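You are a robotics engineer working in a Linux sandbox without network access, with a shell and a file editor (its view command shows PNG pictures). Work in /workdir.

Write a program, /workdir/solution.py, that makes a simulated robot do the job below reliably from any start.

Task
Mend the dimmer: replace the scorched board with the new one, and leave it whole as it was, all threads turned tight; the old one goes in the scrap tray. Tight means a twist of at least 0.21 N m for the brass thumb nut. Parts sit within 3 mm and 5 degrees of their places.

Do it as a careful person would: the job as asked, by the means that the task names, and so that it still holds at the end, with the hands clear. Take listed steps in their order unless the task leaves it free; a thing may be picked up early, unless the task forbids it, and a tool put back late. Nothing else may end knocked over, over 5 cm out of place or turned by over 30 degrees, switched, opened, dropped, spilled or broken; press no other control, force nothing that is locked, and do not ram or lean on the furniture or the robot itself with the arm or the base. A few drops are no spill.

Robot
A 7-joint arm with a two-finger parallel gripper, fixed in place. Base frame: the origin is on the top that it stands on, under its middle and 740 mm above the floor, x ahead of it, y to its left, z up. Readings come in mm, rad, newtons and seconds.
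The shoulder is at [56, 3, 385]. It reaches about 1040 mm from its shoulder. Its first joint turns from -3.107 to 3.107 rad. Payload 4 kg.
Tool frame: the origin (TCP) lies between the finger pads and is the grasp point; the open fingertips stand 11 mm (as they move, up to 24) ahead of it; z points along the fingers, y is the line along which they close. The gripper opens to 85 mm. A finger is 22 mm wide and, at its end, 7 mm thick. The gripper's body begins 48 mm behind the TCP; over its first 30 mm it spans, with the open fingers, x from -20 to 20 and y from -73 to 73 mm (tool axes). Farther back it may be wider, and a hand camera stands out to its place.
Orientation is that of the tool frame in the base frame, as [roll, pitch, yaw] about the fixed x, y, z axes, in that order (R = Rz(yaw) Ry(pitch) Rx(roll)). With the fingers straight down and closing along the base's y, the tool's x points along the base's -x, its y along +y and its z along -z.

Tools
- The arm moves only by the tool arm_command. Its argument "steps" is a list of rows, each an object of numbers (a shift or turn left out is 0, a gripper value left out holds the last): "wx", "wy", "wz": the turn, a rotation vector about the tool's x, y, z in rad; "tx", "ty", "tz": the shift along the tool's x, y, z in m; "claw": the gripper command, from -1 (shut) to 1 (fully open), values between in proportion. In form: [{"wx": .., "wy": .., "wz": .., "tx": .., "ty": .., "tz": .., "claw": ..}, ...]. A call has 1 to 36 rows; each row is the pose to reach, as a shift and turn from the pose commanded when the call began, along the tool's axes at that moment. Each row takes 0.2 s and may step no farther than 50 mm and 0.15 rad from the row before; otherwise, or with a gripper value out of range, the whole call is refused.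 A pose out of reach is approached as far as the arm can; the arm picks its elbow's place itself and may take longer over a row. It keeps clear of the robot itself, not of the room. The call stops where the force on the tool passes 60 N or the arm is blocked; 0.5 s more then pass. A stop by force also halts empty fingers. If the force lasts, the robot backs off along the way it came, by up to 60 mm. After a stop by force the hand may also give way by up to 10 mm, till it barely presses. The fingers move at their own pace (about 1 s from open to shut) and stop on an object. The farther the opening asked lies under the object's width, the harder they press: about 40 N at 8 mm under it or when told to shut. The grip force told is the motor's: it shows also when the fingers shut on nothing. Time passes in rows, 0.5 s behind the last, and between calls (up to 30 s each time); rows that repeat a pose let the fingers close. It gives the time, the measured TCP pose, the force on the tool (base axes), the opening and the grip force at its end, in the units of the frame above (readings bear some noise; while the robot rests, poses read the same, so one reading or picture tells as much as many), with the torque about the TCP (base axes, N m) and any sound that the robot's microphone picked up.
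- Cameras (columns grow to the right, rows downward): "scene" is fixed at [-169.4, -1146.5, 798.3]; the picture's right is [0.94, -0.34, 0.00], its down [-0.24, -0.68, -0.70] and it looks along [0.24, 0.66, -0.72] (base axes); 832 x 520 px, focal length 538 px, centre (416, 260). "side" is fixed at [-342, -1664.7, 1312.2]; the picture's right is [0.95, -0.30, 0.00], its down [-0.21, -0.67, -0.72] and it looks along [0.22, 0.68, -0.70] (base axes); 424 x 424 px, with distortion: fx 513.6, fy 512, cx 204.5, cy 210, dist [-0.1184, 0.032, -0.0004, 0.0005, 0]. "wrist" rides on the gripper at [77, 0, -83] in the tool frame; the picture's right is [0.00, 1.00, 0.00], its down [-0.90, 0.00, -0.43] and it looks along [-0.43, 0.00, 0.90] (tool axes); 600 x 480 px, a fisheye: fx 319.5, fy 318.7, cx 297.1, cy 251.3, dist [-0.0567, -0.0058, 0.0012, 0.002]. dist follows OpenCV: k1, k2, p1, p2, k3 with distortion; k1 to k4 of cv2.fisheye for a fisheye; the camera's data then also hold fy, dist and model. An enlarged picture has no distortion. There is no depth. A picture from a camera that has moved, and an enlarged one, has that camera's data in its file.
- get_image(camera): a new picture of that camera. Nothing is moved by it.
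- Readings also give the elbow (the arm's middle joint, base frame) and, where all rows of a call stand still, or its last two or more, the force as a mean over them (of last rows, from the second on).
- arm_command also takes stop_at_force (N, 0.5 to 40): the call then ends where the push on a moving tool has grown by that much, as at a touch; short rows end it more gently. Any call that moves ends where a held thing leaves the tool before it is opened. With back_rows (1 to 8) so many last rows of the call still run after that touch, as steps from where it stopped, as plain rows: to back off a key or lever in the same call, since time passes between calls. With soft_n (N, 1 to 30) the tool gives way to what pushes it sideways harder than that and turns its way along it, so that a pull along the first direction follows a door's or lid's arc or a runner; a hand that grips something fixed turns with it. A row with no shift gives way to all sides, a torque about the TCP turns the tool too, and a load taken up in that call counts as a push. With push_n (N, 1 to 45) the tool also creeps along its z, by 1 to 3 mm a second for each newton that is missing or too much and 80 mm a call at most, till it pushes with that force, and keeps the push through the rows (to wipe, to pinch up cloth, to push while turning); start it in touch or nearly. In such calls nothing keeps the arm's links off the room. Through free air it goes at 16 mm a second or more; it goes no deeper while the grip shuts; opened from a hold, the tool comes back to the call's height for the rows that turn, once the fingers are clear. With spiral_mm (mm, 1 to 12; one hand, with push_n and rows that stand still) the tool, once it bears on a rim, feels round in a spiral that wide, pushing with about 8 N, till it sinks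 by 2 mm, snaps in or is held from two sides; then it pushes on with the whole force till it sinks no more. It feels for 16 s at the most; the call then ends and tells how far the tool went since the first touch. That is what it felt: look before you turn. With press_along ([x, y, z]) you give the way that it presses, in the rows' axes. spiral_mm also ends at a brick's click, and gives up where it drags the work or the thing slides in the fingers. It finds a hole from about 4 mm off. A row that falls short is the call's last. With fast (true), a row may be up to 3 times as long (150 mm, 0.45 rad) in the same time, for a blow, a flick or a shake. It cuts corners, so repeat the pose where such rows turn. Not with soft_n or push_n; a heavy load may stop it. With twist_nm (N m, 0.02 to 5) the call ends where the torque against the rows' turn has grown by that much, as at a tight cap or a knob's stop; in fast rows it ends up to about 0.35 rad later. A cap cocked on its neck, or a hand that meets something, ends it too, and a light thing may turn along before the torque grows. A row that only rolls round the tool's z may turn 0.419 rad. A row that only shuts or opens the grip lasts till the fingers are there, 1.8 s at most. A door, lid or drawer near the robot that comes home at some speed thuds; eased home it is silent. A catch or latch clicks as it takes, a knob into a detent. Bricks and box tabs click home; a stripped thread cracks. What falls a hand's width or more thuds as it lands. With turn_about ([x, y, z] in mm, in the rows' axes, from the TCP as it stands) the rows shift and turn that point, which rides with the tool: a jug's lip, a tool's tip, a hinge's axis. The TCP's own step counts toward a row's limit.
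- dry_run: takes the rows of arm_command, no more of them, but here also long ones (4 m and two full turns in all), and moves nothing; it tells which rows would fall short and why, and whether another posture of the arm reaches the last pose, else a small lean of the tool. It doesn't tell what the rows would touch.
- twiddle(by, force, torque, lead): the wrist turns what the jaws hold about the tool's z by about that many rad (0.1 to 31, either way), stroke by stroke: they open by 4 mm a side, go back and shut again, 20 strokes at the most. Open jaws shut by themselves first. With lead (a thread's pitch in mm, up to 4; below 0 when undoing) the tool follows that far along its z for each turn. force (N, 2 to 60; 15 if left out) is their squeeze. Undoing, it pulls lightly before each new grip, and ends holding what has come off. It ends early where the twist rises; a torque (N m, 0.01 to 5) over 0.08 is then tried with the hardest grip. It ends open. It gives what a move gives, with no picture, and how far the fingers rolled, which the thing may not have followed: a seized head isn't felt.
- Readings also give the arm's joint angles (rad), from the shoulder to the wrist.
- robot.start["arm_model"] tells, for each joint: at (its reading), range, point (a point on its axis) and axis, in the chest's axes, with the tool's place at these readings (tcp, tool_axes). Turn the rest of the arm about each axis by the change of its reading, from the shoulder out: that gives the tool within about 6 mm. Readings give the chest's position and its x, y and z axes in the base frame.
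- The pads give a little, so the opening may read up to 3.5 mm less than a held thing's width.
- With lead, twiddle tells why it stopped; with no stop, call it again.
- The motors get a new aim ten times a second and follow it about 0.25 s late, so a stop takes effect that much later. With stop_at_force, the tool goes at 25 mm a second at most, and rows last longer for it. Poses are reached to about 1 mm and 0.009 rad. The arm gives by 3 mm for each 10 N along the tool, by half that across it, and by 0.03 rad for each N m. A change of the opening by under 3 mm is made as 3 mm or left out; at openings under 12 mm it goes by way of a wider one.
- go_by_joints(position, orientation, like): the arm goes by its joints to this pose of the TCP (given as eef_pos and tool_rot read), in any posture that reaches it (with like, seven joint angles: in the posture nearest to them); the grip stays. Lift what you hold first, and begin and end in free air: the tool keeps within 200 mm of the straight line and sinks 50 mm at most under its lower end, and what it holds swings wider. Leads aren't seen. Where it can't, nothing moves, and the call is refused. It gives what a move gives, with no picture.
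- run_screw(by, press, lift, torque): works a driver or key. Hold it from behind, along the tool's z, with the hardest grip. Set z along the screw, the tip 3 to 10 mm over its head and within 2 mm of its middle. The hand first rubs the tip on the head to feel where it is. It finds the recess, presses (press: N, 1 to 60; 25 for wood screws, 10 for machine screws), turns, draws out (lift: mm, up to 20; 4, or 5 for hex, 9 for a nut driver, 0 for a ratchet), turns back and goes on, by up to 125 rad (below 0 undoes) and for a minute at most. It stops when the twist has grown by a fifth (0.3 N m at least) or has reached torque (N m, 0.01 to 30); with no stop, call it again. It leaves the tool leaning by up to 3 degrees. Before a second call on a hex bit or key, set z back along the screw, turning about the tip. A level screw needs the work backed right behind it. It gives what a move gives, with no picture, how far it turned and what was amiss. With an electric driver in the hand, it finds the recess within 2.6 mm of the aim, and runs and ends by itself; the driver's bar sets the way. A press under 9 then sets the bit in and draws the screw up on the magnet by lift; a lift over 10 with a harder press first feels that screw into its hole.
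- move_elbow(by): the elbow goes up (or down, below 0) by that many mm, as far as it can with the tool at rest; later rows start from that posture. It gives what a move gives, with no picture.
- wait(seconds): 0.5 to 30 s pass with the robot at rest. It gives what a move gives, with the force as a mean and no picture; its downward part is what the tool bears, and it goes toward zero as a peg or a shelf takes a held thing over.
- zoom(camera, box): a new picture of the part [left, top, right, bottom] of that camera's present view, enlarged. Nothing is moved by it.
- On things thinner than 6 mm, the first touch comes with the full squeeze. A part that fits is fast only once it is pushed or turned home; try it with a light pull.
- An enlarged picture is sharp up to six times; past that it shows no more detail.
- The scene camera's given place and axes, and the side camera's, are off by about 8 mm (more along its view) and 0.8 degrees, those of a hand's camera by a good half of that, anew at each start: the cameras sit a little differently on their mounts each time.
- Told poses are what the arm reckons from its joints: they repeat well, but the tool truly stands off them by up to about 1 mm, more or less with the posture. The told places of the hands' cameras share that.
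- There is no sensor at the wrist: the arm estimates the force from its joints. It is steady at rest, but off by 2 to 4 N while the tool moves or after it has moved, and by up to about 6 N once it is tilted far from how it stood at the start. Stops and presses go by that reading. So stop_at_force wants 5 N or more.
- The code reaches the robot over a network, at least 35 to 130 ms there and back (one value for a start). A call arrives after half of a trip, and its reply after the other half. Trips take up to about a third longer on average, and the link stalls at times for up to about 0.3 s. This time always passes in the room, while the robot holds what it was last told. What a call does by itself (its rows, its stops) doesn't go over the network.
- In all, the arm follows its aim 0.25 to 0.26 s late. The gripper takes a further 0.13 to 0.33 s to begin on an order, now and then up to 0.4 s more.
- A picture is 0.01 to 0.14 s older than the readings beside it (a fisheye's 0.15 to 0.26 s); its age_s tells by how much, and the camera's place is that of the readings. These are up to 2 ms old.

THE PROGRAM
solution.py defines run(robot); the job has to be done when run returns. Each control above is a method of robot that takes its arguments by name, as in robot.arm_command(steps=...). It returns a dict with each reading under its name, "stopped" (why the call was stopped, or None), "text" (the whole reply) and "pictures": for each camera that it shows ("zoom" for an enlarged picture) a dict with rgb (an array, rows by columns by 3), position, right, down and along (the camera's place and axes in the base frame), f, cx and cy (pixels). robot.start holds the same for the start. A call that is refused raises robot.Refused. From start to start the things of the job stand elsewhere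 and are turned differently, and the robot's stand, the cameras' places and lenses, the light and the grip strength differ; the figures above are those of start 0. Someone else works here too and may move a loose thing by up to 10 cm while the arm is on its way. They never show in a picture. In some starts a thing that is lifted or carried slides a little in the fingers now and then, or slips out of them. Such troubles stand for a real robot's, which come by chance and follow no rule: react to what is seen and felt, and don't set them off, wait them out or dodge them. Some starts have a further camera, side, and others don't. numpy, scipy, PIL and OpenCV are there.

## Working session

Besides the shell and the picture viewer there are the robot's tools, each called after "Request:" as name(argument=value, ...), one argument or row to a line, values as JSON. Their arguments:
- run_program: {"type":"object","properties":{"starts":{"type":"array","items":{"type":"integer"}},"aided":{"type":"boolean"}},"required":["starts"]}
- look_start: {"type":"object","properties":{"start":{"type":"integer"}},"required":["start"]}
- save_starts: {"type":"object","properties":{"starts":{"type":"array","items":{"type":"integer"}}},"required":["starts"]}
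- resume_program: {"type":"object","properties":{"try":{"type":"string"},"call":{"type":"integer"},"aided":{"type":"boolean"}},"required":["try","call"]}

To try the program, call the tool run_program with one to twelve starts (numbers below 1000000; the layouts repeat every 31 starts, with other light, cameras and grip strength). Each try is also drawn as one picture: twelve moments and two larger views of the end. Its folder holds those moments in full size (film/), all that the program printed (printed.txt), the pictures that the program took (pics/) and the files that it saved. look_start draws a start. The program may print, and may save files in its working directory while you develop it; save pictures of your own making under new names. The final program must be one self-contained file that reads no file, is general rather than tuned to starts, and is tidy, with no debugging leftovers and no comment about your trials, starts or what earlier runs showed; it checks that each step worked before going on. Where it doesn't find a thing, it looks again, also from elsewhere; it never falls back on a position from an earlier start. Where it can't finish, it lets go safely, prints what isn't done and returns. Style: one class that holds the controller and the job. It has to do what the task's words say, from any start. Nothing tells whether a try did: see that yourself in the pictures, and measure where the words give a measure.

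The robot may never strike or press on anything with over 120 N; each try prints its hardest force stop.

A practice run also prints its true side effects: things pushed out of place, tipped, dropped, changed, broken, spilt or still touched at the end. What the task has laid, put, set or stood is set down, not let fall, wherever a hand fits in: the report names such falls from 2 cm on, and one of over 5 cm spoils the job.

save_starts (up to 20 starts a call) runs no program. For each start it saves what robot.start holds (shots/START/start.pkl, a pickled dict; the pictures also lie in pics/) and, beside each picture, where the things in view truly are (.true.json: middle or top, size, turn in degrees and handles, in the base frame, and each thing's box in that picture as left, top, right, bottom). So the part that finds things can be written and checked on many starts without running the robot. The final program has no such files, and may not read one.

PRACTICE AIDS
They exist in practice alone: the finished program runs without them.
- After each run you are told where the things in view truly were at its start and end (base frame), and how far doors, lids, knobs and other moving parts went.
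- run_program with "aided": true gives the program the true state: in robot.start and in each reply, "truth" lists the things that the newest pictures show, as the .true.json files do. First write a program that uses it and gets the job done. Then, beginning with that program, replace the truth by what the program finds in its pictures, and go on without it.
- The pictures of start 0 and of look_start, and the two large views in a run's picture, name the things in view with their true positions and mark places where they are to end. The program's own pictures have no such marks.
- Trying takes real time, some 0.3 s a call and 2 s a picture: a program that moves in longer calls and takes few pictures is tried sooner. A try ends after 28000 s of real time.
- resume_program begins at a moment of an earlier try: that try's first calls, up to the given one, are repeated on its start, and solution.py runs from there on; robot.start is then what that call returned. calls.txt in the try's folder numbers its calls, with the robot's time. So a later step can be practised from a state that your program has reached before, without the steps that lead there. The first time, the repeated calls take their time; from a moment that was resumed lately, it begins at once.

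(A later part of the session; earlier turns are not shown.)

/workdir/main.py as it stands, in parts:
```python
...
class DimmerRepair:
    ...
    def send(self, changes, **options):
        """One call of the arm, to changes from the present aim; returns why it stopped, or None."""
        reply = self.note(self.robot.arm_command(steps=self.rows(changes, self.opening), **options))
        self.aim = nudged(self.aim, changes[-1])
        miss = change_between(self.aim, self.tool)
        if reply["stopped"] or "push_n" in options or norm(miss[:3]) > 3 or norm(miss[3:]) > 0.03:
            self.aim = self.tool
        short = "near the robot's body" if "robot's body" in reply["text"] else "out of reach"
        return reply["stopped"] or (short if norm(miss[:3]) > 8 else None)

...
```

Request:
run_program(
  starts=[248,249,250,251,252,253,254,255,256,257,258,259],
  aided=false,
)

```text
start 248: the program ran to its end; ended at 1056 s after 604 calls; force stops 0; side effects: none; picture: runs/075_start248/film.png
truly, at the start (base frame, mm): dimmer chassis middle [43.0, -326.0, 57.0], turned -61.0 degrees; new board middle [237.0, -263.0, 24.0], turned -89.0 degrees; vented cover middle [43.0, -326.0, 72.0], turned -61.0 degrees; brass thumb nut middle [-3.0, -244.0, 103.0], turned -61.0 degrees; brass thumb nut middle [89.0, -408.0, 103.0], turned -61.0 degrees; scrap top [160.0, -775.0, 4.0], turned -101.0 degrees
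truly, at the end (base frame, mm): dimmer chassis middle [44.0, -325.0, 57.0], turned -61.0 degrees; new board middle [44.0, -325.0, 54.0], turned -61.0 degrees; vented cover middle [44.0, -324.0, 72.0], turned -61.0 degrees; brass thumb nut middle [-1.0, -243.0, 103.0], turned 27.0 degrees; brass thumb nut middle [89.0, -407.0, 103.0], turned -101.0 degrees; scorched board middle [162.0, -761.0, 28.0], turned -100.0 degrees; scrap top [160.0, -775.0, 4.0], turned -101.0 degrees; leaflet middle [403.0, -512.0, 133.0], turned -84.0 degrees; scrap tray middle [160.0, -775.0, 13.0], turned -101.0 degrees
Trouble: the bar is not between the fingers.
Trouble: the hand was stopped at the first nut (stopped in row 9: the held thing left the tool; the commanded pose is now the measured one).
The dimmer is mended.

start 249: the program ran to its end; ended at 1074 s after 561 calls; force stops 0; side effects: none; picture: runs/075_start249/film.png
truly, at the start (base frame, mm): dimmer chassis middle [406.0, -481.0, 57.0], turned 146.0 degrees; new board middle [168.0, -467.0, 24.0], turned -14.0 degrees; vented cover middle [406.0, -481.0, 72.0], turned 146.0 degrees; brass thumb nut middle [484.0, -533.0, 103.0], turned 146.0 degrees; brass thumb nut middle [328.0, -429.0, 103.0], turned 146.0 degrees; scrap top [14.0, -279.0, 4.0], turned 153.0 degrees
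truly, at the end (base frame, mm): dimmer chassis middle [406.0, -481.0, 57.0], turned 146.0 degrees; new board middle [407.0, -481.0, 54.0], turned 146.0 degrees; vented cover middle [407.0, -482.0, 72.0], turned 146.0 degrees; brass thumb nut middle [484.0, -534.0, 103.0], turned -110.0 degrees; brass thumb nut middle [328.0, -429.0, 103.0], turned -74.0 degrees; scorched board middle [13.0, -279.0, 28.0], turned -27.0 degrees; scrap top [14.0, -279.0, 4.0], turned 153.0 degrees; scrap tray middle [14.0, -279.0, 13.0], turned 153.0 degrees; leaflet middle [-63.0, -611.0, 133.0], turned 134.0 degrees
The dimmer is mended.

start 250: the program ran to its end; ended at 1053 s after 556 calls; force stops 0; side effects: none; picture: runs/075_start250/film.png
truly, at the start (base frame, mm): dimmer chassis middle [449.0, 469.0, 57.0], turned -147.0 degrees; new board middle [551.0, 330.0, 24.0], turned -128.0 degrees; vented cover middle [448.0, 469.0, 72.0], turned -147.0 degrees; brass thumb nut middle [527.0, 521.0, 103.0], turned -147.0 degrees; brass thumb nut middle [370.0, 418.0, 103.0], turned -147.0 degrees; scrap top [323.0, 147.0, 4.0], turned 25.0 degrees
truly, at the end (base frame, mm): dimmer chassis middle [448.0, 469.0, 57.0], turned -147.0 degrees; new board middle [449.0, 470.0, 54.0], turned -147.0 degrees; vented cover middle [448.0, 468.0, 72.0], turned -147.0 degrees; brass thumb nut middle [527.0, 521.0, 103.0], turned -77.0 degrees; brass thumb nut middle [370.0, 418.0, 103.0], turned -20.0 degrees; scorched board middle [323.0, 148.0, 28.0], turned -155.0 degrees; scrap top [323.0, 147.0, 4.0], turned 25.0 degrees; scrap tray middle [323.0, 147.0, 13.0], turned 25.0 degrees; leaflet middle [503.0, 29.0, 133.0], turned -132.0 degrees
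The dimmer is mended.

start 251: the program ran to its end; ended at 1166 s after 619 calls; force stops 0; side effects: none; picture: runs/075_start251/film.png
truly, at the start (base frame, mm): dimmer chassis middle [383.0, -17.0, 57.0], turned -9.0 degrees; new board middle [204.0, 160.0, 24.0], turned 14.0 degrees; vented cover middle [383.0, -17.0, 72.0], turned -9.0 degrees; brass thumb nut middle [290.0, -3.0, 103.0], turned -9.0 degrees; brass thumb nut middle [476.0, -31.0, 103.0], turned -9.0 degrees; scrap top [666.0, -35.0, 4.0], turned 4.0 degrees
truly, at the end (base frame, mm): dimmer chassis middle [383.0, -17.0, 57.0], turned -9.0 degrees; new board middle [383.0, -17.0, 54.0], turned -9.0 degrees; vented cover middle [383.0, -17.0, 72.0], turned -9.0 degrees; brass thumb nut middle [290.0, -2.0, 103.0], turned -89.0 degrees; brass thumb nut middle [475.0, -32.0, 103.0], turned -50.0 degrees; scorched board middle [668.0, -34.0, 28.0], turned 4.0 degrees; scrap top [666.0, -35.0, 4.0], turned 4.0 degrees; scrap tray middle [666.0, -35.0, 13.0], turned 4.0 degrees; leaflet middle [437.0, 352.0, 133.0], turned 8.0 degrees
The dimmer is mended.

start 252: the program ran to its end; ended at 1148 s after 588 calls; force stops 0; side effects: none; picture: runs/075_start252/film.png
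truly, at the start (base frame, mm): dimmer chassis middle [398.0, 60.0, 57.0], turned -29.0 degrees; new board middle [182.0, 117.0, 24.0], turned -93.0 degrees; vented cover middle [398.0, 60.0, 72.0], turned -29.0 degrees; brass thumb nut middle [316.0, 106.0, 103.0], turned -29.0 degrees; brass thumb nut middle [480.0, 14.0, 103.0], turned -29.0 degrees; scrap top [735.0, 123.0, 4.0], turned -6.0 degrees; leaflet middle [371.0, 397.0, 133.0], turned -9.0 degrees
truly, at the end (base frame, mm): dimmer chassis middle [397.0, 60.0, 57.0], turned -29.0 degrees; new board middle [397.0, 59.0, 54.0], turned -29.0 degrees; vented cover middle [398.0, 60.0, 72.0], turned -29.0 degrees; brass thumb nut middle [315.0, 106.0, 103.0], turned 34.0 degrees; brass thumb nut middle [479.0, 13.0, 103.0], turned -138.0 degrees; scorched board middle [736.0, 123.0, 28.0], turned -6.0 degrees; scrap top [735.0, 123.0, 4.0], turned -6.0 degrees; scrap tray middle [735.0, 123.0, 13.0], turned -6.0 degrees; leaflet middle [371.0, 397.0, 133.0], turned -9.0 degrees
Trouble: the second nut is not between the fingers.
The dimmer is mended.

start 253: the program ran to its end; ended at 951 s after 535 calls; force stops 0; side effects: none; picture: runs/075_start253/film.png
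truly, at the start (base frame, mm): dimmer chassis middle [449.0, 78.0, 57.0], turned -54.0 degrees; new board middle [264.0, 70.0, 24.0], turned -79.0 degrees; vented cover middle [449.0, 78.0, 72.0], turned -54.0 degrees; brass thumb nut middle [394.0, 154.0, 103.0], turned -54.0 degrees; brass thumb nut middle [504.0, 2.0, 103.0], turned -54.0 degrees; scrap top [706.0, 120.0, 4.0], turned 8.0 degrees; leaflet middle [466.0, 442.0, 133.0], turned -3.0 degrees; parts bin middle [-15.0, 456.0, 63.0], turned 3.0 degrees
truly, at the end (base frame, mm): dimmer chassis middle [449.0, 77.0, 57.0], turned -54.0 degrees; new board middle [449.0, 78.0, 54.0], turned -54.0 degrees; vented cover middle [448.0, 78.0, 72.0], turned -54.0 degrees; brass thumb nut middle [394.0, 154.0, 103.0], turned -111.0 degrees; brass thumb nut middle [504.0, 1.0, 103.0], turned -28.0 degrees; scorched board middle [707.0, 120.0, 28.0], turned 8.0 degrees; scrap top [706.0, 120.0, 4.0], turned 8.0 degrees; scrap tray middle [706.0, 120.0, 13.0], turned 8.0 degrees
The dimmer is mended.

start 254: the program ran to its end; ended at 1018 s after 568 calls; force stops 0; side effects: none; picture: runs/075_start254/film.png
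truly, at the start (base frame, mm): dimmer chassis middle [464.0, 76.0, 57.0], turned -45.0 degrees; new board middle [211.0, 64.0, 24.0], turned 86.0 degrees; vented cover middle [464.0, 76.0, 72.0], turned -45.0 degrees; brass thumb nut middle [396.0, 141.0, 103.0], turned -45.0 degrees; brass thumb nut middle [531.0, 10.0, 103.0], turned -45.0 degrees; scrap top [767.0, 110.0, 4.0], turned -25.0 degrees; leaflet middle [541.0, 445.0, 133.0], turned 7.0 degrees
truly, at the end (base frame, mm): dimmer chassis middle [463.0, 75.0, 57.0], turned -44.0 degrees; new board middle [463.0, 75.0, 54.0], turned -44.0 degrees; vented cover middle [463.0, 76.0, 72.0], turned -45.0 degrees; brass thumb nut middle [396.0, 141.0, 103.0], turned -9.0 degrees; brass thumb nut middle [530.0, 10.0, 103.0], turned 83.0 degrees; scorched board middle [767.0, 110.0, 28.0], turned -25.0 degrees; scrap top [767.0, 110.0, 4.0], turned -25.0 degrees; scrap tray middle [767.0, 110.0, 13.0], turned -25.0 degrees; leaflet middle [541.0, 445.0, 133.0], turned 7.0 degrees
Trouble: the bar does not show where it should.
The dimmer is mended.

start 255: the program ran to its end; ended at 1182 s after 588 calls; force stops 0; side effects: none; picture: runs/075_start255/film.png
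truly, at the start (base frame, mm): dimmer chassis middle [133.0, -655.0, 57.0], turned 75.0 degrees; new board middle [-41.0, -676.0, 24.0], turned 125.0 degrees; vented cover middle [133.0, -655.0, 72.0], turned 75.0 degrees; brass thumb nut middle [108.0, -746.0, 103.0], turned 75.0 degrees; brass thumb nut middle [157.0, -564.0, 103.0], turned 75.0 degrees; scrap top [92.0, -249.0, 4.0], turned -85.0 degrees; scrap tray middle [92.0, -249.0, 13.0], turned -85.0 degrees
truly, at the end (base frame, mm): dimmer chassis middle [133.0, -655.0, 57.0], turned 75.0 degrees; new board middle [133.0, -656.0, 54.0], turned 75.0 degrees; vented cover middle [132.0, -656.0, 72.0], turned 75.0 degrees; brass thumb nut middle [108.0, -746.0, 103.0], turned -168.0 degrees; brass thumb nut middle [157.0, -565.0, 103.0], turned 46.0 degrees; scorched board middle [93.0, -251.0, 28.0], turned 95.0 degrees; scrap top [92.0, -249.0, 4.0], turned -85.0 degrees; scrap tray middle [92.0, -249.0, 13.0], turned -85.0 degrees; leaflet middle [-244.0, -450.0, 133.0], turned 96.0 degrees
The dimmer is mended.

start 256: the program ran to its end; ended at 1018 s after 536 calls; force stops 0; side effects: none; picture: runs/075_start256/film.png
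truly, at the start (base frame, mm): dimmer chassis middle [324.0, 517.0, 57.0], turned -153.0 degrees; new board middle [405.0, 361.0, 24.0], turned -162.0 degrees; vented cover middle [324.0, 517.0, 72.0], turned -153.0 degrees; brass thumb nut middle [408.0, 559.0, 103.0], turned -153.0 degrees; brass thumb nut middle [240.0, 474.0, 103.0], turned -153.0 degrees; scrap top [142.0, 296.0, 4.0], turned 120.0 degrees; scrap tray middle [142.0, 296.0, 13.0], turned 120.0 degrees
truly, at the end (base frame, mm): dimmer chassis middle [324.0, 516.0, 57.0], turned -153.0 degrees; new board middle [324.0, 516.0, 54.0], turned -153.0 degrees; vented cover middle [325.0, 516.0, 72.0], turned -153.0 degrees; brass thumb nut middle [408.0, 559.0, 103.0], turned 22.0 degrees; brass thumb nut middle [241.0, 474.0, 103.0], turned -141.0 degrees; scorched board middle [141.0, 297.0, 28.0], turned -60.0 degrees; scrap top [142.0, 296.0, 4.0], turned 120.0 degrees; scrap tray middle [142.0, 296.0, 13.0], turned 120.0 degrees; leaflet middle [409.0, 92.0, 133.0], turned -134.0 degrees
The dimmer is mended.

start 257: the program ran to its end; ended at 997 s after 551 calls; force stops 0; side effects: none; picture: runs/075_start257/film.png
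truly, at the start (base frame, mm): dimmer chassis middle [495.0, 111.0, 57.0], turned -30.0 degrees; new board middle [261.0, 239.0, 24.0], turned 22.0 degrees; vented cover middle [495.0, 111.0, 72.0], turned -30.0 degrees; brass thumb nut middle [413.0, 158.0, 103.0], turned -30.0 degrees; brass thumb nut middle [576.0, 64.0, 103.0], turned -30.0 degrees; scrap top [807.0, 135.0, 4.0], turned -27.0 degrees
truly, at the end (base frame, mm): dimmer chassis middle [495.0, 111.0, 57.0], turned -30.0 degrees; new board middle [495.0, 111.0, 54.0], turned -30.0 degrees; vented cover middle [494.0, 110.0, 72.0], turned -30.0 degrees; brass thumb nut middle [413.0, 158.0, 103.0], turned -56.0 degrees; brass thumb nut middle [576.0, 64.0, 103.0], turned 15.0 degrees; scorched board middle [808.0, 135.0, 28.0], turned -27.0 degrees; scrap top [807.0, 135.0, 4.0], turned -27.0 degrees; scrap tray middle [807.0, 135.0, 13.0], turned -27.0 degrees; leaflet middle [592.0, 379.0, 133.0], turned -4.0 degrees
The dimmer is mended.

start 258: the program ran to its end; ended at 953 s after 551 calls; force stops 0; side effects: none; picture: runs/075_start258/film.png
truly, at the start (base frame, mm): dimmer chassis middle [363.0, 360.0, 57.0], turned 55.0 degrees; new board middle [122.0, 266.0, 24.0], turned 88.0 degrees; vented cover middle [363.0, 360.0, 72.0], turned 55.0 degrees; brass thumb nut middle [309.0, 283.0, 103.0], turned 55.0 degrees; brass thumb nut middle [417.0, 436.0, 103.0], turned 55.0 degrees; scrap top [534.0, 608.0, 4.0], turned 41.0 degrees
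truly, at the end (base frame, mm): dimmer chassis middle [362.0, 360.0, 57.0], turned 55.0 degrees; new board middle [363.0, 360.0, 54.0], turned 55.0 degrees; vented cover middle [362.0, 359.0, 72.0], turned 54.0 degrees; brass thumb nut middle [308.0, 283.0, 103.0], turned 145.0 degrees; brass thumb nut middle [417.0, 436.0, 103.0], turned 83.0 degrees; scorched board middle [524.0, 600.0, 28.0], turned 41.0 degrees; scrap top [534.0, 608.0, 4.0], turned 41.0 degrees; scrap tray middle [534.0, 608.0, 13.0], turned 41.0 degrees; leaflet middle [45.0, 571.0, 133.0], turned 59.0 degrees
The dimmer is mended.

start 259: the program ran to its end; ended at 1047 s after 542 calls; force stops 0; side effects: none; picture: runs/075_start259/film.png
truly, at the start (base frame, mm): dimmer chassis middle [339.0, 529.0, 57.0], turned -120.0 degrees; new board middle [545.0, 527.0, 24.0], turned -146.0 degrees; vented cover middle [339.0, 529.0, 72.0], turned -120.0 degrees; brass thumb nut middle [386.0, 610.0, 103.0], turned -120.0 degrees; brass thumb nut middle [292.0, 447.0, 103.0], turned -120.0 degrees; scrap top [175.0, 306.0, 4.0], turned 158.0 degrees; scrap tray middle [175.0, 306.0, 13.0], turned 158.0 degrees
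truly, at the end (base frame, mm): dimmer chassis middle [339.0, 529.0, 57.0], turned -120.0 degrees; new board middle [339.0, 529.0, 54.0], turned -120.0 degrees; vented cover middle [339.0, 529.0, 72.0], turned -120.0 degrees; brass thumb nut middle [386.0, 610.0, 103.0], turned -62.0 degrees; brass thumb nut middle [292.0, 447.0, 103.0], turned -97.0 degrees; scorched board middle [174.0, 308.0, 28.0], turned -22.0 degrees; scrap top [175.0, 306.0, 4.0], turned 158.0 degrees; scrap tray middle [175.0, 306.0, 13.0], turned 158.0 degrees; leaflet middle [505.0, 203.0, 133.0], turned -124.0 degrees
The dimmer is mended.
```

View /workdir/runs/075_start248/film.png

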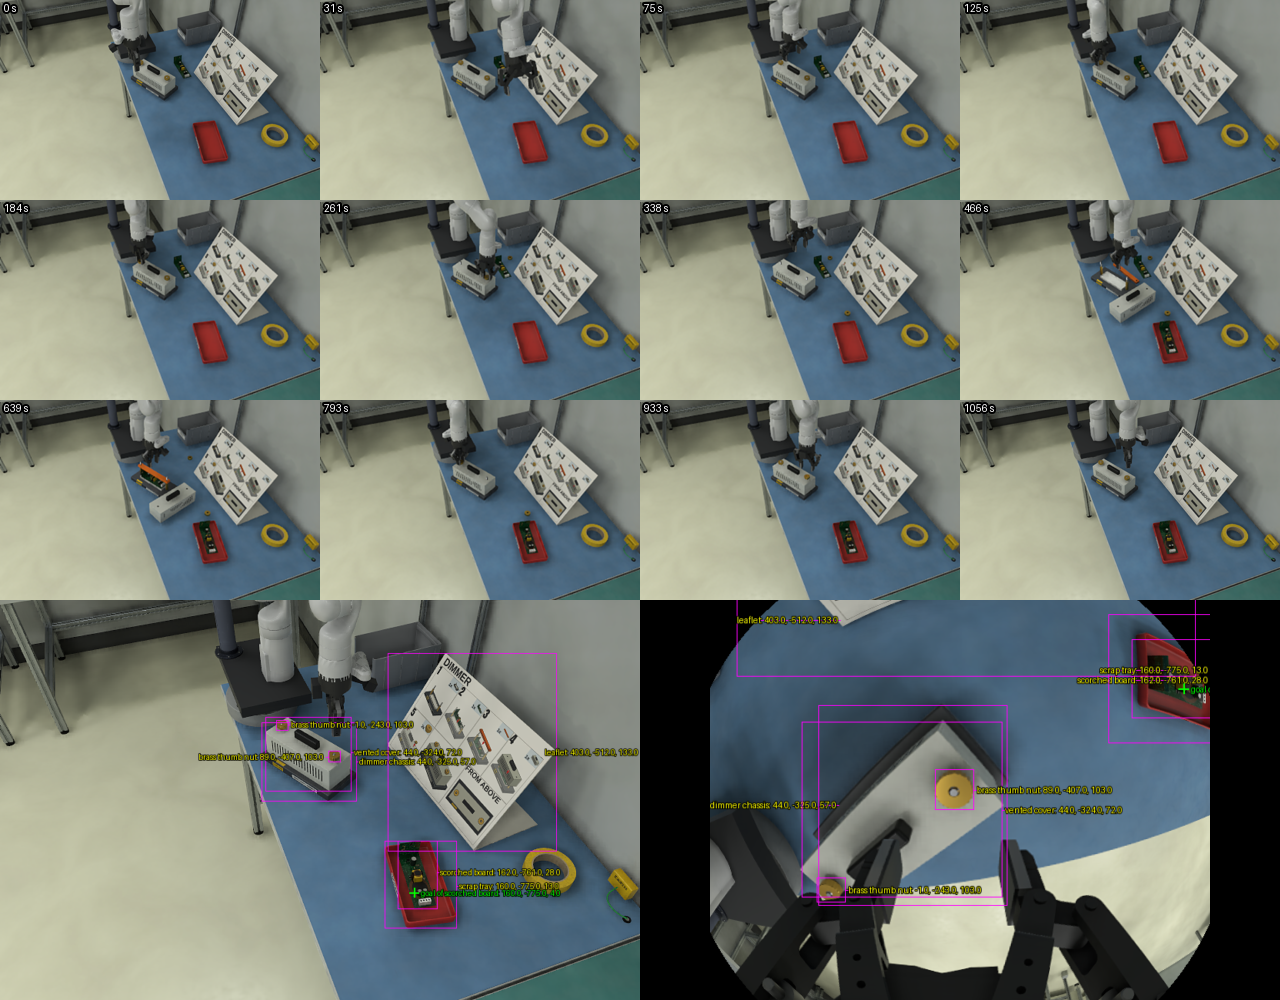

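```bash
cd /workdir; awk '{print $1,$2,$4}' runs/075_start248/calls.txt | sed -n 430,604p | tr '\n' ';' | sed 's/arm_command/A/g'; echo; cat runs/075_start248/printed.txt
```

```text
430 722.1 A;431 723.5 A;432 724.6 wait;433 724.7 zoom;434 724.8 get_image;435 728.2 A;436 729.3 wait;437 729.4 zoom;438 730.3 A;439 731.4 wait;440 731.5 zoom;441 732.3 A;442 734.1 A;443 734.9 A;444 735.7 A;445 736.5 A;446 737.2 A;447 740.5 A;448 741.6 A;449 742.6 A;450 743.7 wait;451 743.8 zoom;452 748.2 A;453 749.3 wait;454 749.4 zoom;455 750.3 A;456 751.1 A;457 751.9 A;458 752.6 A;459 754.4 A;460 755.2 A;461 759.6 A;462 763.5 A;463 767.5 A;464 771.3 A;465 775.1 A;466 779.0 A;467 783.5 A;468 788.1 A;469 792.7 A;470 797.4 A;471 801.1 A;472 805.2 A;473 809.2 A;474 813.0 A;475 816.8 A;476 820.5 A;477 823.0 A;478 824.2 A;479 826.4 A;480 828.7 A;481 829.8 wait;482 829.9 zoom;483 830.8 A;484 835.5 A;485 836.6 wait;486 836.7 zoom;487 837.6 A;488 838.4 A;489 840.1 A;490 840.9 A;491 841.7 A;492 842.5 A;493 843.5 A;494 847.8 A;495 851.7 A;496 855.9 A;497 859.5 A;498 860.6 A;499 861.8 A;500 863.1 A;501 864.1 wait;502 864.2 zoom;503 865.2 A;504 865.9 A;505 867.7 A;506 868.5 A;507 870.3 A;508 871.5 A;509 872.5 A;510 873.2 A;511 875.2 A;512 876.6 A;513 877.6 A;514 882.4 A;515 885.1 A;516 886.1 wait;517 886.2 zoom;518 887.9 A;519 889.0 wait;520 889.1 zoom;521 890.7 A;522 892.3 A;523 893.0 A;524 893.8 A;525 895.6 A;526 896.4 A;527 898.1 A;528 899.2 wait;529 899.3 zoom;530 904.1 A;531 907.9 A;532 909.0 wait;533 909.1 zoom;534 909.1 get_image;535 912.6 A;536 913.7 wait;537 913.8 zoom;538 914.8 A;539 915.9 wait;540 916.0 zoom;541 916.8 A;542 918.6 A;543 919.4 A;544 920.1 A;545 920.9 A;546 921.7 A;547 925.0 A;548 926.2 A;549 927.3 A;550 928.4 wait;551 928.5 zoom;552 933.3 A;553 934.2 A;554 935.3 wait;555 935.4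 zoom;556 936.3 A;557 937.1 A;558 937.9 A;559 938.6 A;560 940.4 A;561 941.2 A;562 942.0 A;563 946.7 A;564 951.2 A;565 955.7 A;566 960.2 A;567 964.6 A;568 969.1 A;569 973.4 A;570 977.9 A;571 982.3 A;572 986.9 A;573 991.3 A;574 995.8 A;575 1000.2 A;576 1004.9 A;577 1009.3 A;578 1013.8 A;579 1018.2 A;580 1022.6 A;581 1027.1 A;582 1031.5 A;583 1032.5 A;584 1033.9 A;585 1035.2 A;586 1036.3 wait;587 1036.3 zoom;588 1037.2 A;589 1038.0 A;590 1038.8 A;591 1039.6 A;592 1041.4 A;593 1042.2 A;594 1043.9 A;595 1045.1 A;596 1046.1 A;597 1046.9 A;598 1047.7 A;599 1048.4 A;600 1050.5 A;601 1051.9 A;602 1053.1 A;603 1053.9 A;604 1056.1 A;
Trouble: the bar is not between the fingers.
Trouble: the hand was stopped at the first nut (stopped in row 9: the held thing left the tool; the commanded pose is now the measured one).
The dimmer is mended.
```

Request:
run_program(
  starts=[260,261,262,263,264,265,266,267,268,269,270,271],
  aided=false,
)

```text
start 260: the program ran to its end; ended at 1000 s after 569 calls; force stops 0; side effects: none; picture: runs/076_start260/film.png
truly, at the start (base frame, mm): dimmer chassis middle [396.0, 178.0, 57.0], turned -24.0 degrees; new board middle [181.0, 122.0, 24.0], turned 107.0 degrees; vented cover middle [396.0, 178.0, 72.0], turned -24.0 degrees; brass thumb nut middle [311.0, 217.0, 103.0], turned -24.0 degrees; brass thumb nut middle [482.0, 139.0, 103.0], turned -24.0 degrees; scrap top [722.0, 122.0, 4.0], turned 10.0 degrees
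truly, at the end (base frame, mm): dimmer chassis middle [396.0, 178.0, 57.0], turned -25.0 degrees; new board middle [396.0, 177.0, 54.0], turned -25.0 degrees; vented cover middle [395.0, 178.0, 72.0], turned -25.0 degrees; brass thumb nut middle [311.0, 217.0, 103.0], turned 76.0 degrees; brass thumb nut middle [482.0, 138.0, 103.0], turned -14.0 degrees; scorched board middle [722.0, 123.0, 28.0], turned 10.0 degrees; scrap top [722.0, 122.0, 4.0], turned 10.0 degrees; leaflet middle [374.0, 412.0, 133.0], turned -1.0 degrees; scrap tray middle [722.0, 122.0, 13.0], turned 10.0 degrees
The dimmer is mended.

start 261: the program ran to its end; ended at 986 s after 558 calls; force stops 0; side effects: none; picture: runs/076_start261/film.png
truly, at the start (base frame, mm): dimmer chassis middle [482.0, 189.0, 57.0], turned -4.0 degrees; new board middle [188.0, 246.0, 24.0], turned -9.0 degrees; vented cover middle [482.0, 189.0, 72.0], turned -4.0 degrees; brass thumb nut middle [388.0, 195.0, 103.0], turned -4.0 degrees; brass thumb nut middle [576.0, 183.0, 103.0], turned -4.0 degrees; scrap top [779.0, 129.0, 4.0], turned -30.0 degrees; leaflet middle [535.0, 432.0, 133.0], turned -14.0 degrees
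truly, at the end (base frame, mm): dimmer chassis middle [481.0, 189.0, 57.0], turned -4.0 degrees; new board middle [482.0, 188.0, 54.0], turned -4.0 degrees; vented cover middle [481.0, 189.0, 72.0], turned -3.0 degrees; brass thumb nut middle [388.0, 195.0, 103.0], turned 47.0 degrees; brass thumb nut middle [575.0, 183.0, 103.0], turned 29.0 degrees; scorched board middle [779.0, 129.0, 28.0], turned 150.0 degrees; scrap top [779.0, 129.0, 4.0], turned -30.0 degrees; leaflet middle [535.0, 432.0, 133.0], turned -14.0 degrees; scrap tray middle [779.0, 129.0, 13.0], turned -30.0 degrees
The dimmer is mended.

start 262: the program ran to its end; ended at 1025 s after 591 calls; force stops 0; side effects: none; picture: runs/076_start262/film.png
truly, at the start (base frame, mm): dimmer chassis middle [519.0, 9.0, 57.0], turned 69.0 degrees; new board middle [192.0, 133.0, 24.0], turned 24.0 degrees; vented cover middle [519.0, 9.0, 72.0], turned 69.0 degrees; brass thumb nut middle [485.0, -78.0, 103.0], turned 69.0 degrees; brass thumb nut middle [552.0, 97.0, 103.0], turned 69.0 degrees; scrap top [773.0, 60.0, 4.0], turned -37.0 degrees; leaflet middle [478.0, 346.0, 133.0], turned 8.0 degrees; parts bin middle [35.0, 356.0, 63.0], turned 3.0 degrees
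truly, at the end (base frame, mm): dimmer chassis middle [518.0, 9.0, 57.0], turned 69.0 degrees; new board middle [519.0, 10.0, 54.0], turned 69.0 degrees; vented cover middle [518.0, 9.0, 72.0], turned 69.0 degrees; brass thumb nut middle [485.0, -78.0, 103.0], turned 176.0 degrees; brass thumb nut middle [552.0, 97.0, 103.0], turned -175.0 degrees; scorched board middle [774.0, 60.0, 28.0], turned -38.0 degrees; scrap top [773.0, 60.0, 4.0], turned -37.0 degrees; leaflet middle [478.0, 346.0, 133.0], turned 8.0 degrees; scrap tray middle [773.0, 60.0, 13.0], turned -37.0 degrees
Trouble: the bar does not show where it should.
The dimmer is mended.

start 263: the program ran to its end; ended at 1120 s after 617 calls; force stops 0; side effects: none; picture: runs/076_start263/film.png
truly, at the start (base frame, mm): dimmer chassis middle [528.0, 210.0, 57.0], turned -8.0 degrees; new board middle [516.0, -1.0, 24.0], turned -26.0 degrees; vented cover middle [528.0, 210.0, 72.0], turned -8.0 degrees; brass thumb nut middle [435.0, 222.0, 103.0], turned -8.0 degrees; brass thumb nut middle [621.0, 197.0, 103.0], turned -8.0 degrees; scrap top [825.0, 220.0, 4.0], turned -18.0 degrees
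truly, at the end (base frame, mm): dimmer chassis middle [528.0, 210.0, 57.0], turned -8.0 degrees; new board middle [528.0, 210.0, 54.0], turned -8.0 degrees; vented cover middle [527.0, 211.0, 72.0], turned -8.0 degrees; brass thumb nut middle [435.0, 222.0, 103.0], turned -57.0 degrees; brass thumb nut middle [621.0, 197.0, 103.0], turned -76.0 degrees; scorched board middle [811.0, 223.0, 28.0], turned -18.0 degrees; scrap top [825.0, 220.0, 4.0], turned -18.0 degrees; leaflet middle [546.0, 431.0, 133.0], turned 2.0 degrees; scrap tray middle [825.0, 220.0, 13.0], turned -18.0 degrees; masking tape middle [895.0, 456.0, 13.0], turned 0.0 degrees
Trouble: the fingers missed the first nut.
The dimmer is mended.

start 264: the program ran to its end; ended at 1233 s after 654 calls; force stops 0; side effects: none; picture: runs/076_start264/film.png
truly, at the start (base frame, mm): dimmer chassis middle [520.0, 89.0, 57.0], turned -23.0 degrees; new board middle [318.0, 55.0, 24.0], turned 75.0 degrees; vented cover middle [520.0, 89.0, 72.0], turned -23.0 degrees; brass thumb nut middle [434.0, 126.0, 103.0], turned -23.0 degrees; brass thumb nut middle [607.0, 52.0, 103.0], turned -23.0 degrees; scrap top [811.0, 88.0, 4.0], turned -24.0 degrees; leaflet middle [555.0, 334.0, 133.0], turned -3.0 degrees; parts bin middle [35.0, 356.0, 63.0], turned 3.0 degrees
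truly, at the end (base frame, mm): dimmer chassis middle [520.0, 89.0, 57.0], turned -23.0 degrees; new board middle [521.0, 89.0, 54.0], turned -23.0 degrees; vented cover middle [520.0, 89.0, 72.0], turned -23.0 degrees; brass thumb nut middle [434.0, 126.0, 103.0], turned -69.0 degrees; brass thumb nut middle [606.0, 52.0, 103.0], turned -4.0 degrees; scorched board middle [812.0, 88.0, 28.0], turned -24.0 degrees; scrap top [811.0, 88.0, 4.0], turned -24.0 degrees; scrap tray middle [811.0, 88.0, 13.0], turned -24.0 degrees; leaflet middle [555.0, 334.0, 133.0], turned -3.0 degrees
Trouble: the bar is not between the fingers.
Trouble: something is in the way of the old board.
Trouble: the old board is not between the fingers.
The dimmer is mended.

start 265: the program ran to its end; ended at 974 s after 559 calls; force stops 0; side effects: none; picture: runs/076_start265/film.png
truly, at the start (base frame, mm): dimmer chassis middle [430.0, -3.0, 57.0], turned 0.0 degrees; new board middle [350.0, 125.0, 24.0], turned 161.0 degrees; vented cover middle [430.0, -3.0, 72.0], turned 0.0 degrees; brass thumb nut middle [336.0, -4.0, 103.0], turned 0.0 degrees; brass thumb nut middle [524.0, -2.0, 103.0], turned 0.0 degrees; scrap top [820.0, 86.0, 4.0], turned -35.0 degrees; leaflet middle [452.0, 319.0, 133.0], turned -8.0 degrees
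truly, at the end (base frame, mm): dimmer chassis middle [430.0, -3.0, 57.0], turned 0.0 degrees; new board middle [430.0, -3.0, 54.0], turned 0.0 degrees; vented cover middle [430.0, -3.0, 72.0], turned 1.0 degrees; brass thumb nut middle [336.0, -3.0, 103.0], turned 58.0 degrees; brass thumb nut middle [524.0, -2.0, 103.0], turned 56.0 degrees; scorched board middle [820.0, 86.0, 28.0], turned -35.0 degrees; scrap top [820.0, 86.0, 4.0], turned -35.0 degrees; leaflet middle [452.0, 319.0, 133.0], turned -8.0 degrees; scrap tray middle [820.0, 86.0, 13.0], turned -35.0 degrees
The dimmer is mended.

start 266: the program ran to its end; ended at 1030 s after 559 calls; force stops 0; side effects: none; picture: runs/076_start266/film.png
truly, at the start (base frame, mm): dimmer chassis middle [436.0, 77.0, 57.0], turned -3.0 degrees; new board middle [207.0, 166.0, 24.0], turned 131.0 degrees; vented cover middle [436.0, 77.0, 72.0], turned -3.0 degrees; brass thumb nut middle [342.0, 82.0, 103.0], turned -3.0 degrees; brass thumb nut middle [530.0, 72.0, 103.0], turned -3.0 degrees; scrap top [703.0, 174.0, 4.0], turned -14.0 degrees; leaflet middle [463.0, 406.0, 133.0], turned -11.0 degrees
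truly, at the end (base frame, mm): dimmer chassis middle [436.0, 77.0, 57.0], turned -3.0 degrees; new board middle [435.0, 76.0, 54.0], turned -3.0 degrees; vented cover middle [435.0, 77.0, 72.0], turned -3.0 degrees; brass thumb nut middle [342.0, 82.0, 103.0], turned 8.0 degrees; brass thumb nut middle [529.0, 71.0, 103.0], turned 102.0 degrees; scorched board middle [705.0, 174.0, 28.0], turned -14.0 degrees; scrap top [703.0, 174.0, 4.0], turned -14.0 degrees; scrap tray middle [703.0, 174.0, 13.0], turned -14.0 degrees; leaflet middle [463.0, 406.0, 133.0], turned -11.0 degrees
The dimmer is mended.

start 267: the program ran to its end; ended at 1109 s after 582 calls; force stops 0; side effects: none; picture: runs/076_start267/film.png
truly, at the start (base frame, mm): dimmer chassis middle [511.0, 95.0, 57.0], turned -17.0 degrees; new board middle [252.0, 146.0, 24.0], turned -63.0 degrees; vented cover middle [510.0, 95.0, 72.0], turned -17.0 degrees; brass thumb nut middle [421.0, 123.0, 103.0], turned -17.0 degrees; brass thumb nut middle [600.0, 67.0, 103.0], turned -17.0 degrees; scrap top [817.0, 106.0, 4.0], turned -6.0 degrees; leaflet middle [545.0, 336.0, 133.0], turned 3.0 degrees; scrap tray middle [817.0, 106.0, 13.0], turned -6.0 degrees
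truly, at the end (base frame, mm): dimmer chassis middle [510.0, 95.0, 57.0], turned -18.0 degrees; new board middle [511.0, 95.0, 54.0], turned -17.0 degrees; vented cover middle [511.0, 95.0, 72.0], turned -17.0 degrees; brass thumb nut middle [420.0, 123.0, 103.0], turned 2.0 degrees; brass thumb nut middle [600.0, 67.0, 103.0], turned 45.0 degrees; scorched board middle [803.0, 108.0, 28.0], turned -6.0 degrees; scrap top [817.0, 106.0, 4.0], turned -6.0 degrees; leaflet middle [545.0, 336.0, 133.0], turned 3.0 degrees; scrap tray middle [817.0, 106.0, 13.0], turned -6.0 degrees
Trouble: the new board is not between the fingers.
The dimmer is mended.

start 268: the program ran to its end; ended at 1038 s after 564 calls; force stops 0; side effects: none; picture: runs/076_start268/film.png
truly, at the start (base frame, mm): dimmer chassis middle [440.0, 44.0, 57.0], turned -34.0 degrees; new board middle [213.0, 79.0, 24.0], turned -68.0 degrees; vented cover middle [440.0, 44.0, 72.0], turned -34.0 degrees; brass thumb nut middle [362.0, 97.0, 103.0], turned -34.0 degrees; brass thumb nut middle [517.0, -9.0, 103.0], turned -34.0 degrees; scrap top [771.0, 134.0, 4.0], turned 17.0 degrees; leaflet middle [454.0, 375.0, 133.0], turned 2.0 degrees; scrap tray middle [771.0, 134.0, 13.0], turned 17.0 degrees
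truly, at the end (base frame, mm): dimmer chassis middle [439.0, 43.0, 57.0], turned -34.0 degrees; new board middle [439.0, 44.0, 54.0], turned -34.0 degrees; vented cover middle [439.0, 43.0, 72.0], turned -34.0 degrees; brass thumb nut middle [362.0, 96.0, 103.0], turned -53.0 degrees; brass thumb nut middle [517.0, -10.0, 103.0], turned 108.0 degrees; scorched board middle [770.0, 134.0, 28.0], turned 17.0 degrees; scrap top [771.0, 134.0, 4.0], turned 17.0 degrees; scrap tray middle [771.0, 134.0, 13.0], turned 17.0 degrees; leaflet middle [454.0, 375.0, 133.0], turned 2.0 degrees
Trouble: the bar is not between the fingers.
The dimmer is mended.

start 269: the program ran to its end; ended at 1001 s after 551 calls; force stops 0; side effects: none; picture: runs/076_start269/film.png
truly, at the start (base frame, mm): dimmer chassis middle [504.0, 70.0, 57.0], turned -23.0 degrees; new board middle [273.0, 112.0, 24.0], turned 82.0 degrees; vented cover middle [504.0, 70.0, 72.0], turned -23.0 degrees; brass thumb nut middle [418.0, 107.0, 103.0], turned -23.0 degrees; brass thumb nut middle [591.0, 33.0, 103.0], turned -23.0 degrees; scrap top [779.0, 19.0, 4.0], turned 1.0 degrees; leaflet middle [531.0, 394.0, 133.0], turned -8.0 degrees; parts bin middle [35.0, 406.0, 63.0], turned 3.0 degrees
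truly, at the end (base frame, mm): dimmer chassis middle [504.0, 70.0, 57.0], turned -23.0 degrees; new board middle [504.0, 69.0, 54.0], turned -23.0 degrees; vented cover middle [504.0, 70.0, 72.0], turned -23.0 degrees; brass thumb nut middle [417.0, 106.0, 103.0], turned -6.0 degrees; brass thumb nut middle [590.0, 33.0, 103.0], turned -50.0 degrees; scorched board middle [781.0, 19.0, 28.0], turned 1.0 degrees; scrap top [779.0, 19.0, 4.0], turned 1.0 degrees; scrap tray middle [779.0, 19.0, 13.0], turned 1.0 degrees; leaflet middle [531.0, 394.0, 133.0], turned -8.0 degrees
The dimmer is mended.

start 270: the program ran to its end; ended at 1077 s after 567 calls; force stops 0; side effects: none; picture: runs/076_start270/film.png
truly, at the start (base frame, mm): dimmer chassis middle [407.0, 109.0, 57.0], turned -8.0 degrees; new board middle [139.0, 131.0, 24.0], turned -89.0 degrees; vented cover middle [407.0, 109.0, 72.0], turned -8.0 degrees; brass thumb nut middle [314.0, 122.0, 103.0], turned -8.0 degrees; brass thumb nut middle [501.0, 96.0, 103.0], turned -8.0 degrees; scrap top [707.0, 129.0, 4.0], turned -30.0 degrees; scrap tray middle [707.0, 129.0, 13.0], turned -30.0 degrees
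truly, at the end (base frame, mm): dimmer chassis middle [407.0, 109.0, 57.0], turned -8.0 degrees; new board middle [408.0, 109.0, 54.0], turned -8.0 degrees; vented cover middle [408.0, 109.0, 72.0], turned -8.0 degrees; brass thumb nut middle [314.0, 122.0, 103.0], turned -49.0 degrees; brass thumb nut middle [500.0, 95.0, 103.0], turned 25.0 degrees; scorched board middle [706.0, 130.0, 28.0], turned -30.0 degrees; scrap top [707.0, 129.0, 4.0], turned -30.0 degrees; scrap tray middle [707.0, 129.0, 13.0], turned -30.0 degrees; leaflet middle [422.0, 445.0, 133.0], turned 4.0 degrees
Trouble: the cover is not between the fingers.
The dimmer is mended.

start 271: the program ran to its end; ended at 994 s after 543 calls; force stops 0; side effects: none; picture: runs/076_start271/film.png
truly, at the start (base frame, mm): dimmer chassis middle [411.0, 43.0, 57.0], turned 18.0 degrees; new board middle [171.0, -72.0, 24.0], turned -76.0 degrees; vented cover middle [411.0, 43.0, 72.0], turned 18.0 degrees; brass thumb nut middle [321.0, 14.0, 103.0], turned 18.0 degrees; brass thumb nut middle [500.0, 72.0, 103.0], turned 18.0 degrees; scrap top [754.0, -32.0, 4.0], turned 9.0 degrees; scrap tray middle [754.0, -32.0, 13.0], turned 9.0 degrees; leaflet middle [469.0, 321.0, 133.0], turned 5.0 degrees
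truly, at the end (base frame, mm): dimmer chassis middle [411.0, 42.0, 57.0], turned 18.0 degrees; new board middle [411.0, 42.0, 54.0], turned 17.0 degrees; vented cover middle [411.0, 42.0, 72.0], turned 17.0 degrees; brass thumb nut middle [321.0, 14.0, 103.0], turned -4.0 degrees; brass thumb nut middle [500.0, 70.0, 103.0], turned 80.0 degrees; scorched board middle [755.0, -33.0, 28.0], turned 9.0 degrees; scrap top [754.0, -32.0, 4.0], turned 9.0 degrees; leaflet middle [469.0, 321.0, 133.0], turned 5.0 degrees; scrap tray middle [754.0, -32.0, 13.0], turned 9.0 degrees
The dimmer is mended.
```

View /workdir/runs/076_start264/film.png

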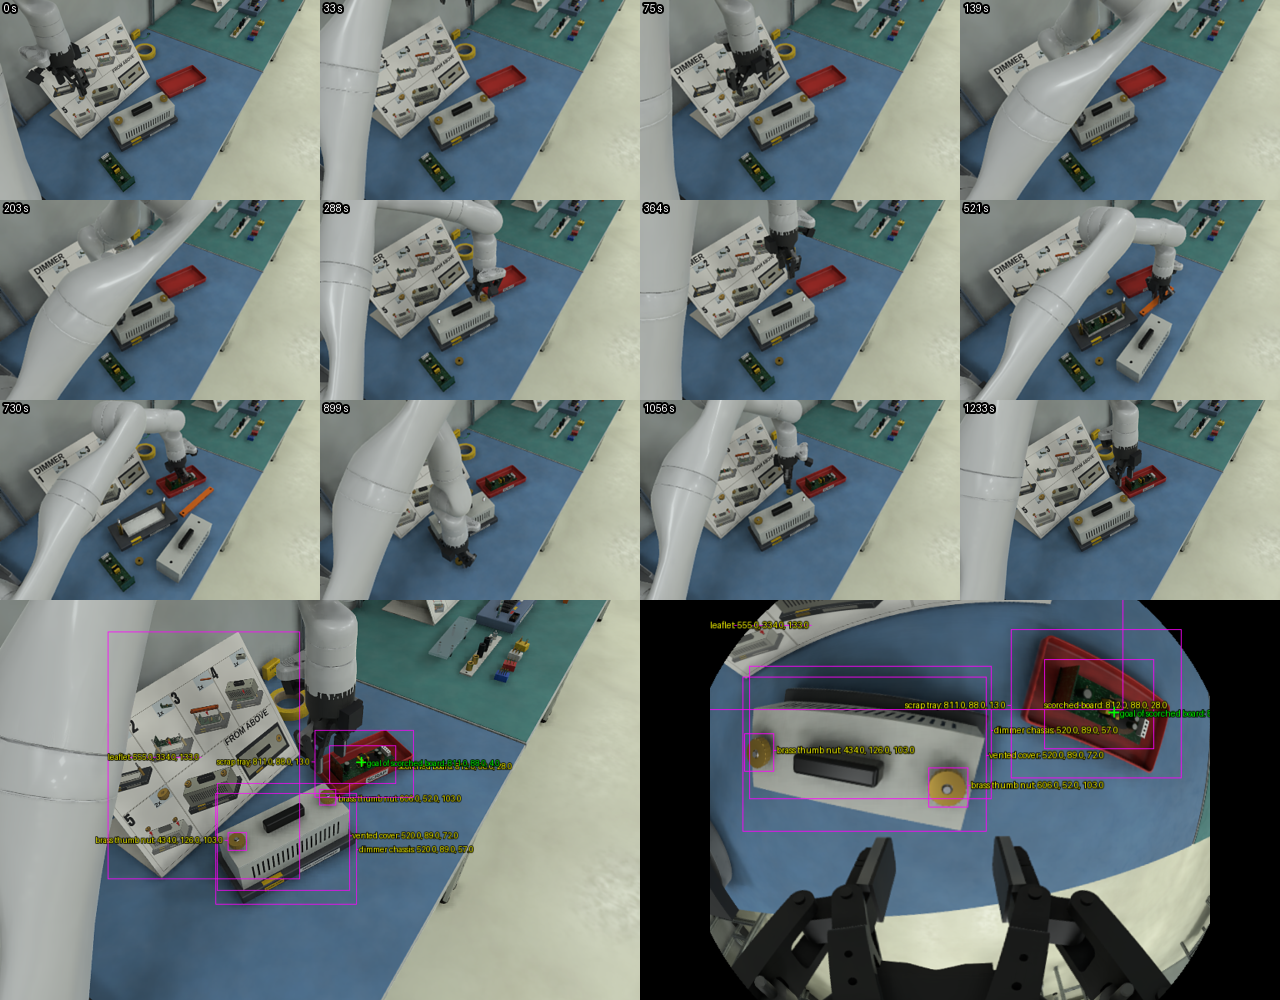

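```bash
cd /workdir; cmp solution.py final075.py && echo same; grep -h Trouble runs/075_*/printed.txt runs/076_*/printed.txt | sort | uniq -c; grep -l "not between" runs/07[56]_*/printed.txt; ls runs/076_start264/pics | grep png | sed -n 38,75p | tr '\n' ' '; cat mont.py
```

```text
same
      1 Trouble: something is in the way of the old board.
      2 Trouble: the bar does not show where it should.
      3 Trouble: the bar is not between the fingers.
      1 Trouble: the cover is not between the fingers.
      1 Trouble: the fingers missed the first nut.
      1 Trouble: the hand was stopped at the first nut (stopped in row 9: the held thing left the tool; the commanded pose is now the measured one).
      1 Trouble: the new board is not between the fingers.
      1 Trouble: the old board is not between the fingers.
      1 Trouble: the second nut is not between the fingers.
runs/075_start248/printed.txt
runs/075_start252/printed.txt
runs/076_start264/printed.txt
runs/076_start267/printed.txt
runs/076_start268/printed.txt
runs/076_start270/printed.txt
184_zoom.png 194_zoom.png 199_zoom.png 203_wrist.png 212_wrist.png 215_wrist.png 220_wrist.png 230_wrist.png 233_zoom.png 238_zoom.png 247_wrist.png 253_wrist.png 257_wrist.png 260_wrist.png 266_wrist.png 269_wrist.png 272_wrist.png 278_zoom.png 284_wrist.png 287_wrist.png 292_wrist.png 300_zoom.png 303_zoom.png 307_zoom.png 317_wrist.png 320_wrist.png 325_zoom.png 326_wrist.png 327_zoom.png 333_wrist.png 342_wrist.png 349_zoom.png 350_wrist.png 351_zoom.png 357_wrist.png 361_wrist.png 364_wrist.png 369_wrist.png import sys,pickle,cv2,numpy as np
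def load(f):
    if f.endswith('.png'): return cv2.imread(f)
    return np.ascontiguousarray(pickle.load(open(f,'rb'))['pic']['rgb'][:,:,::-1])
def mont(ims,cols,out,w=600):
    h=max(int(i.shape[0]*w/i.shape[1]) for i in ims)
    T=[]
    for i in ims:
        j=cv2.resize(i,(w,int(i.shape[0]*w/i.shape[1])),interpolation=cv2.INTER_AREA); t=np.zeros((h,w,3),np.uint8); t[:j.shape[0]]=j; T.append(t)
    while len(T)%cols: T.append(np.zeros((h,w,3),np.uint8))
    cv2.imwrite(out,np.vstack([np.hstack(T[k:k+cols]) for k in range(0,len(T),cols)]))
if __name__=='__main__':
    d=sys.argv[1]; cols=int(sys.argv[2]); w=int(sys.argv[3])
    mont([load(d+'/'+n+('' if n.endswith('.png') else '.pkl')) for n in sys.argv[4:]],cols,'/workdir/v/a.png',w)
```

```bash
cd /workdir && python3 mont.py runs/076_start264/pics 3 480 307_zoom.png 317_wrist.png 320_wrist.png 326_wrist.png 333_wrist.png 342_wrist.png 350_wrist.png 357_wrist.png 361_wrist.png
```

```text
(no output)
```

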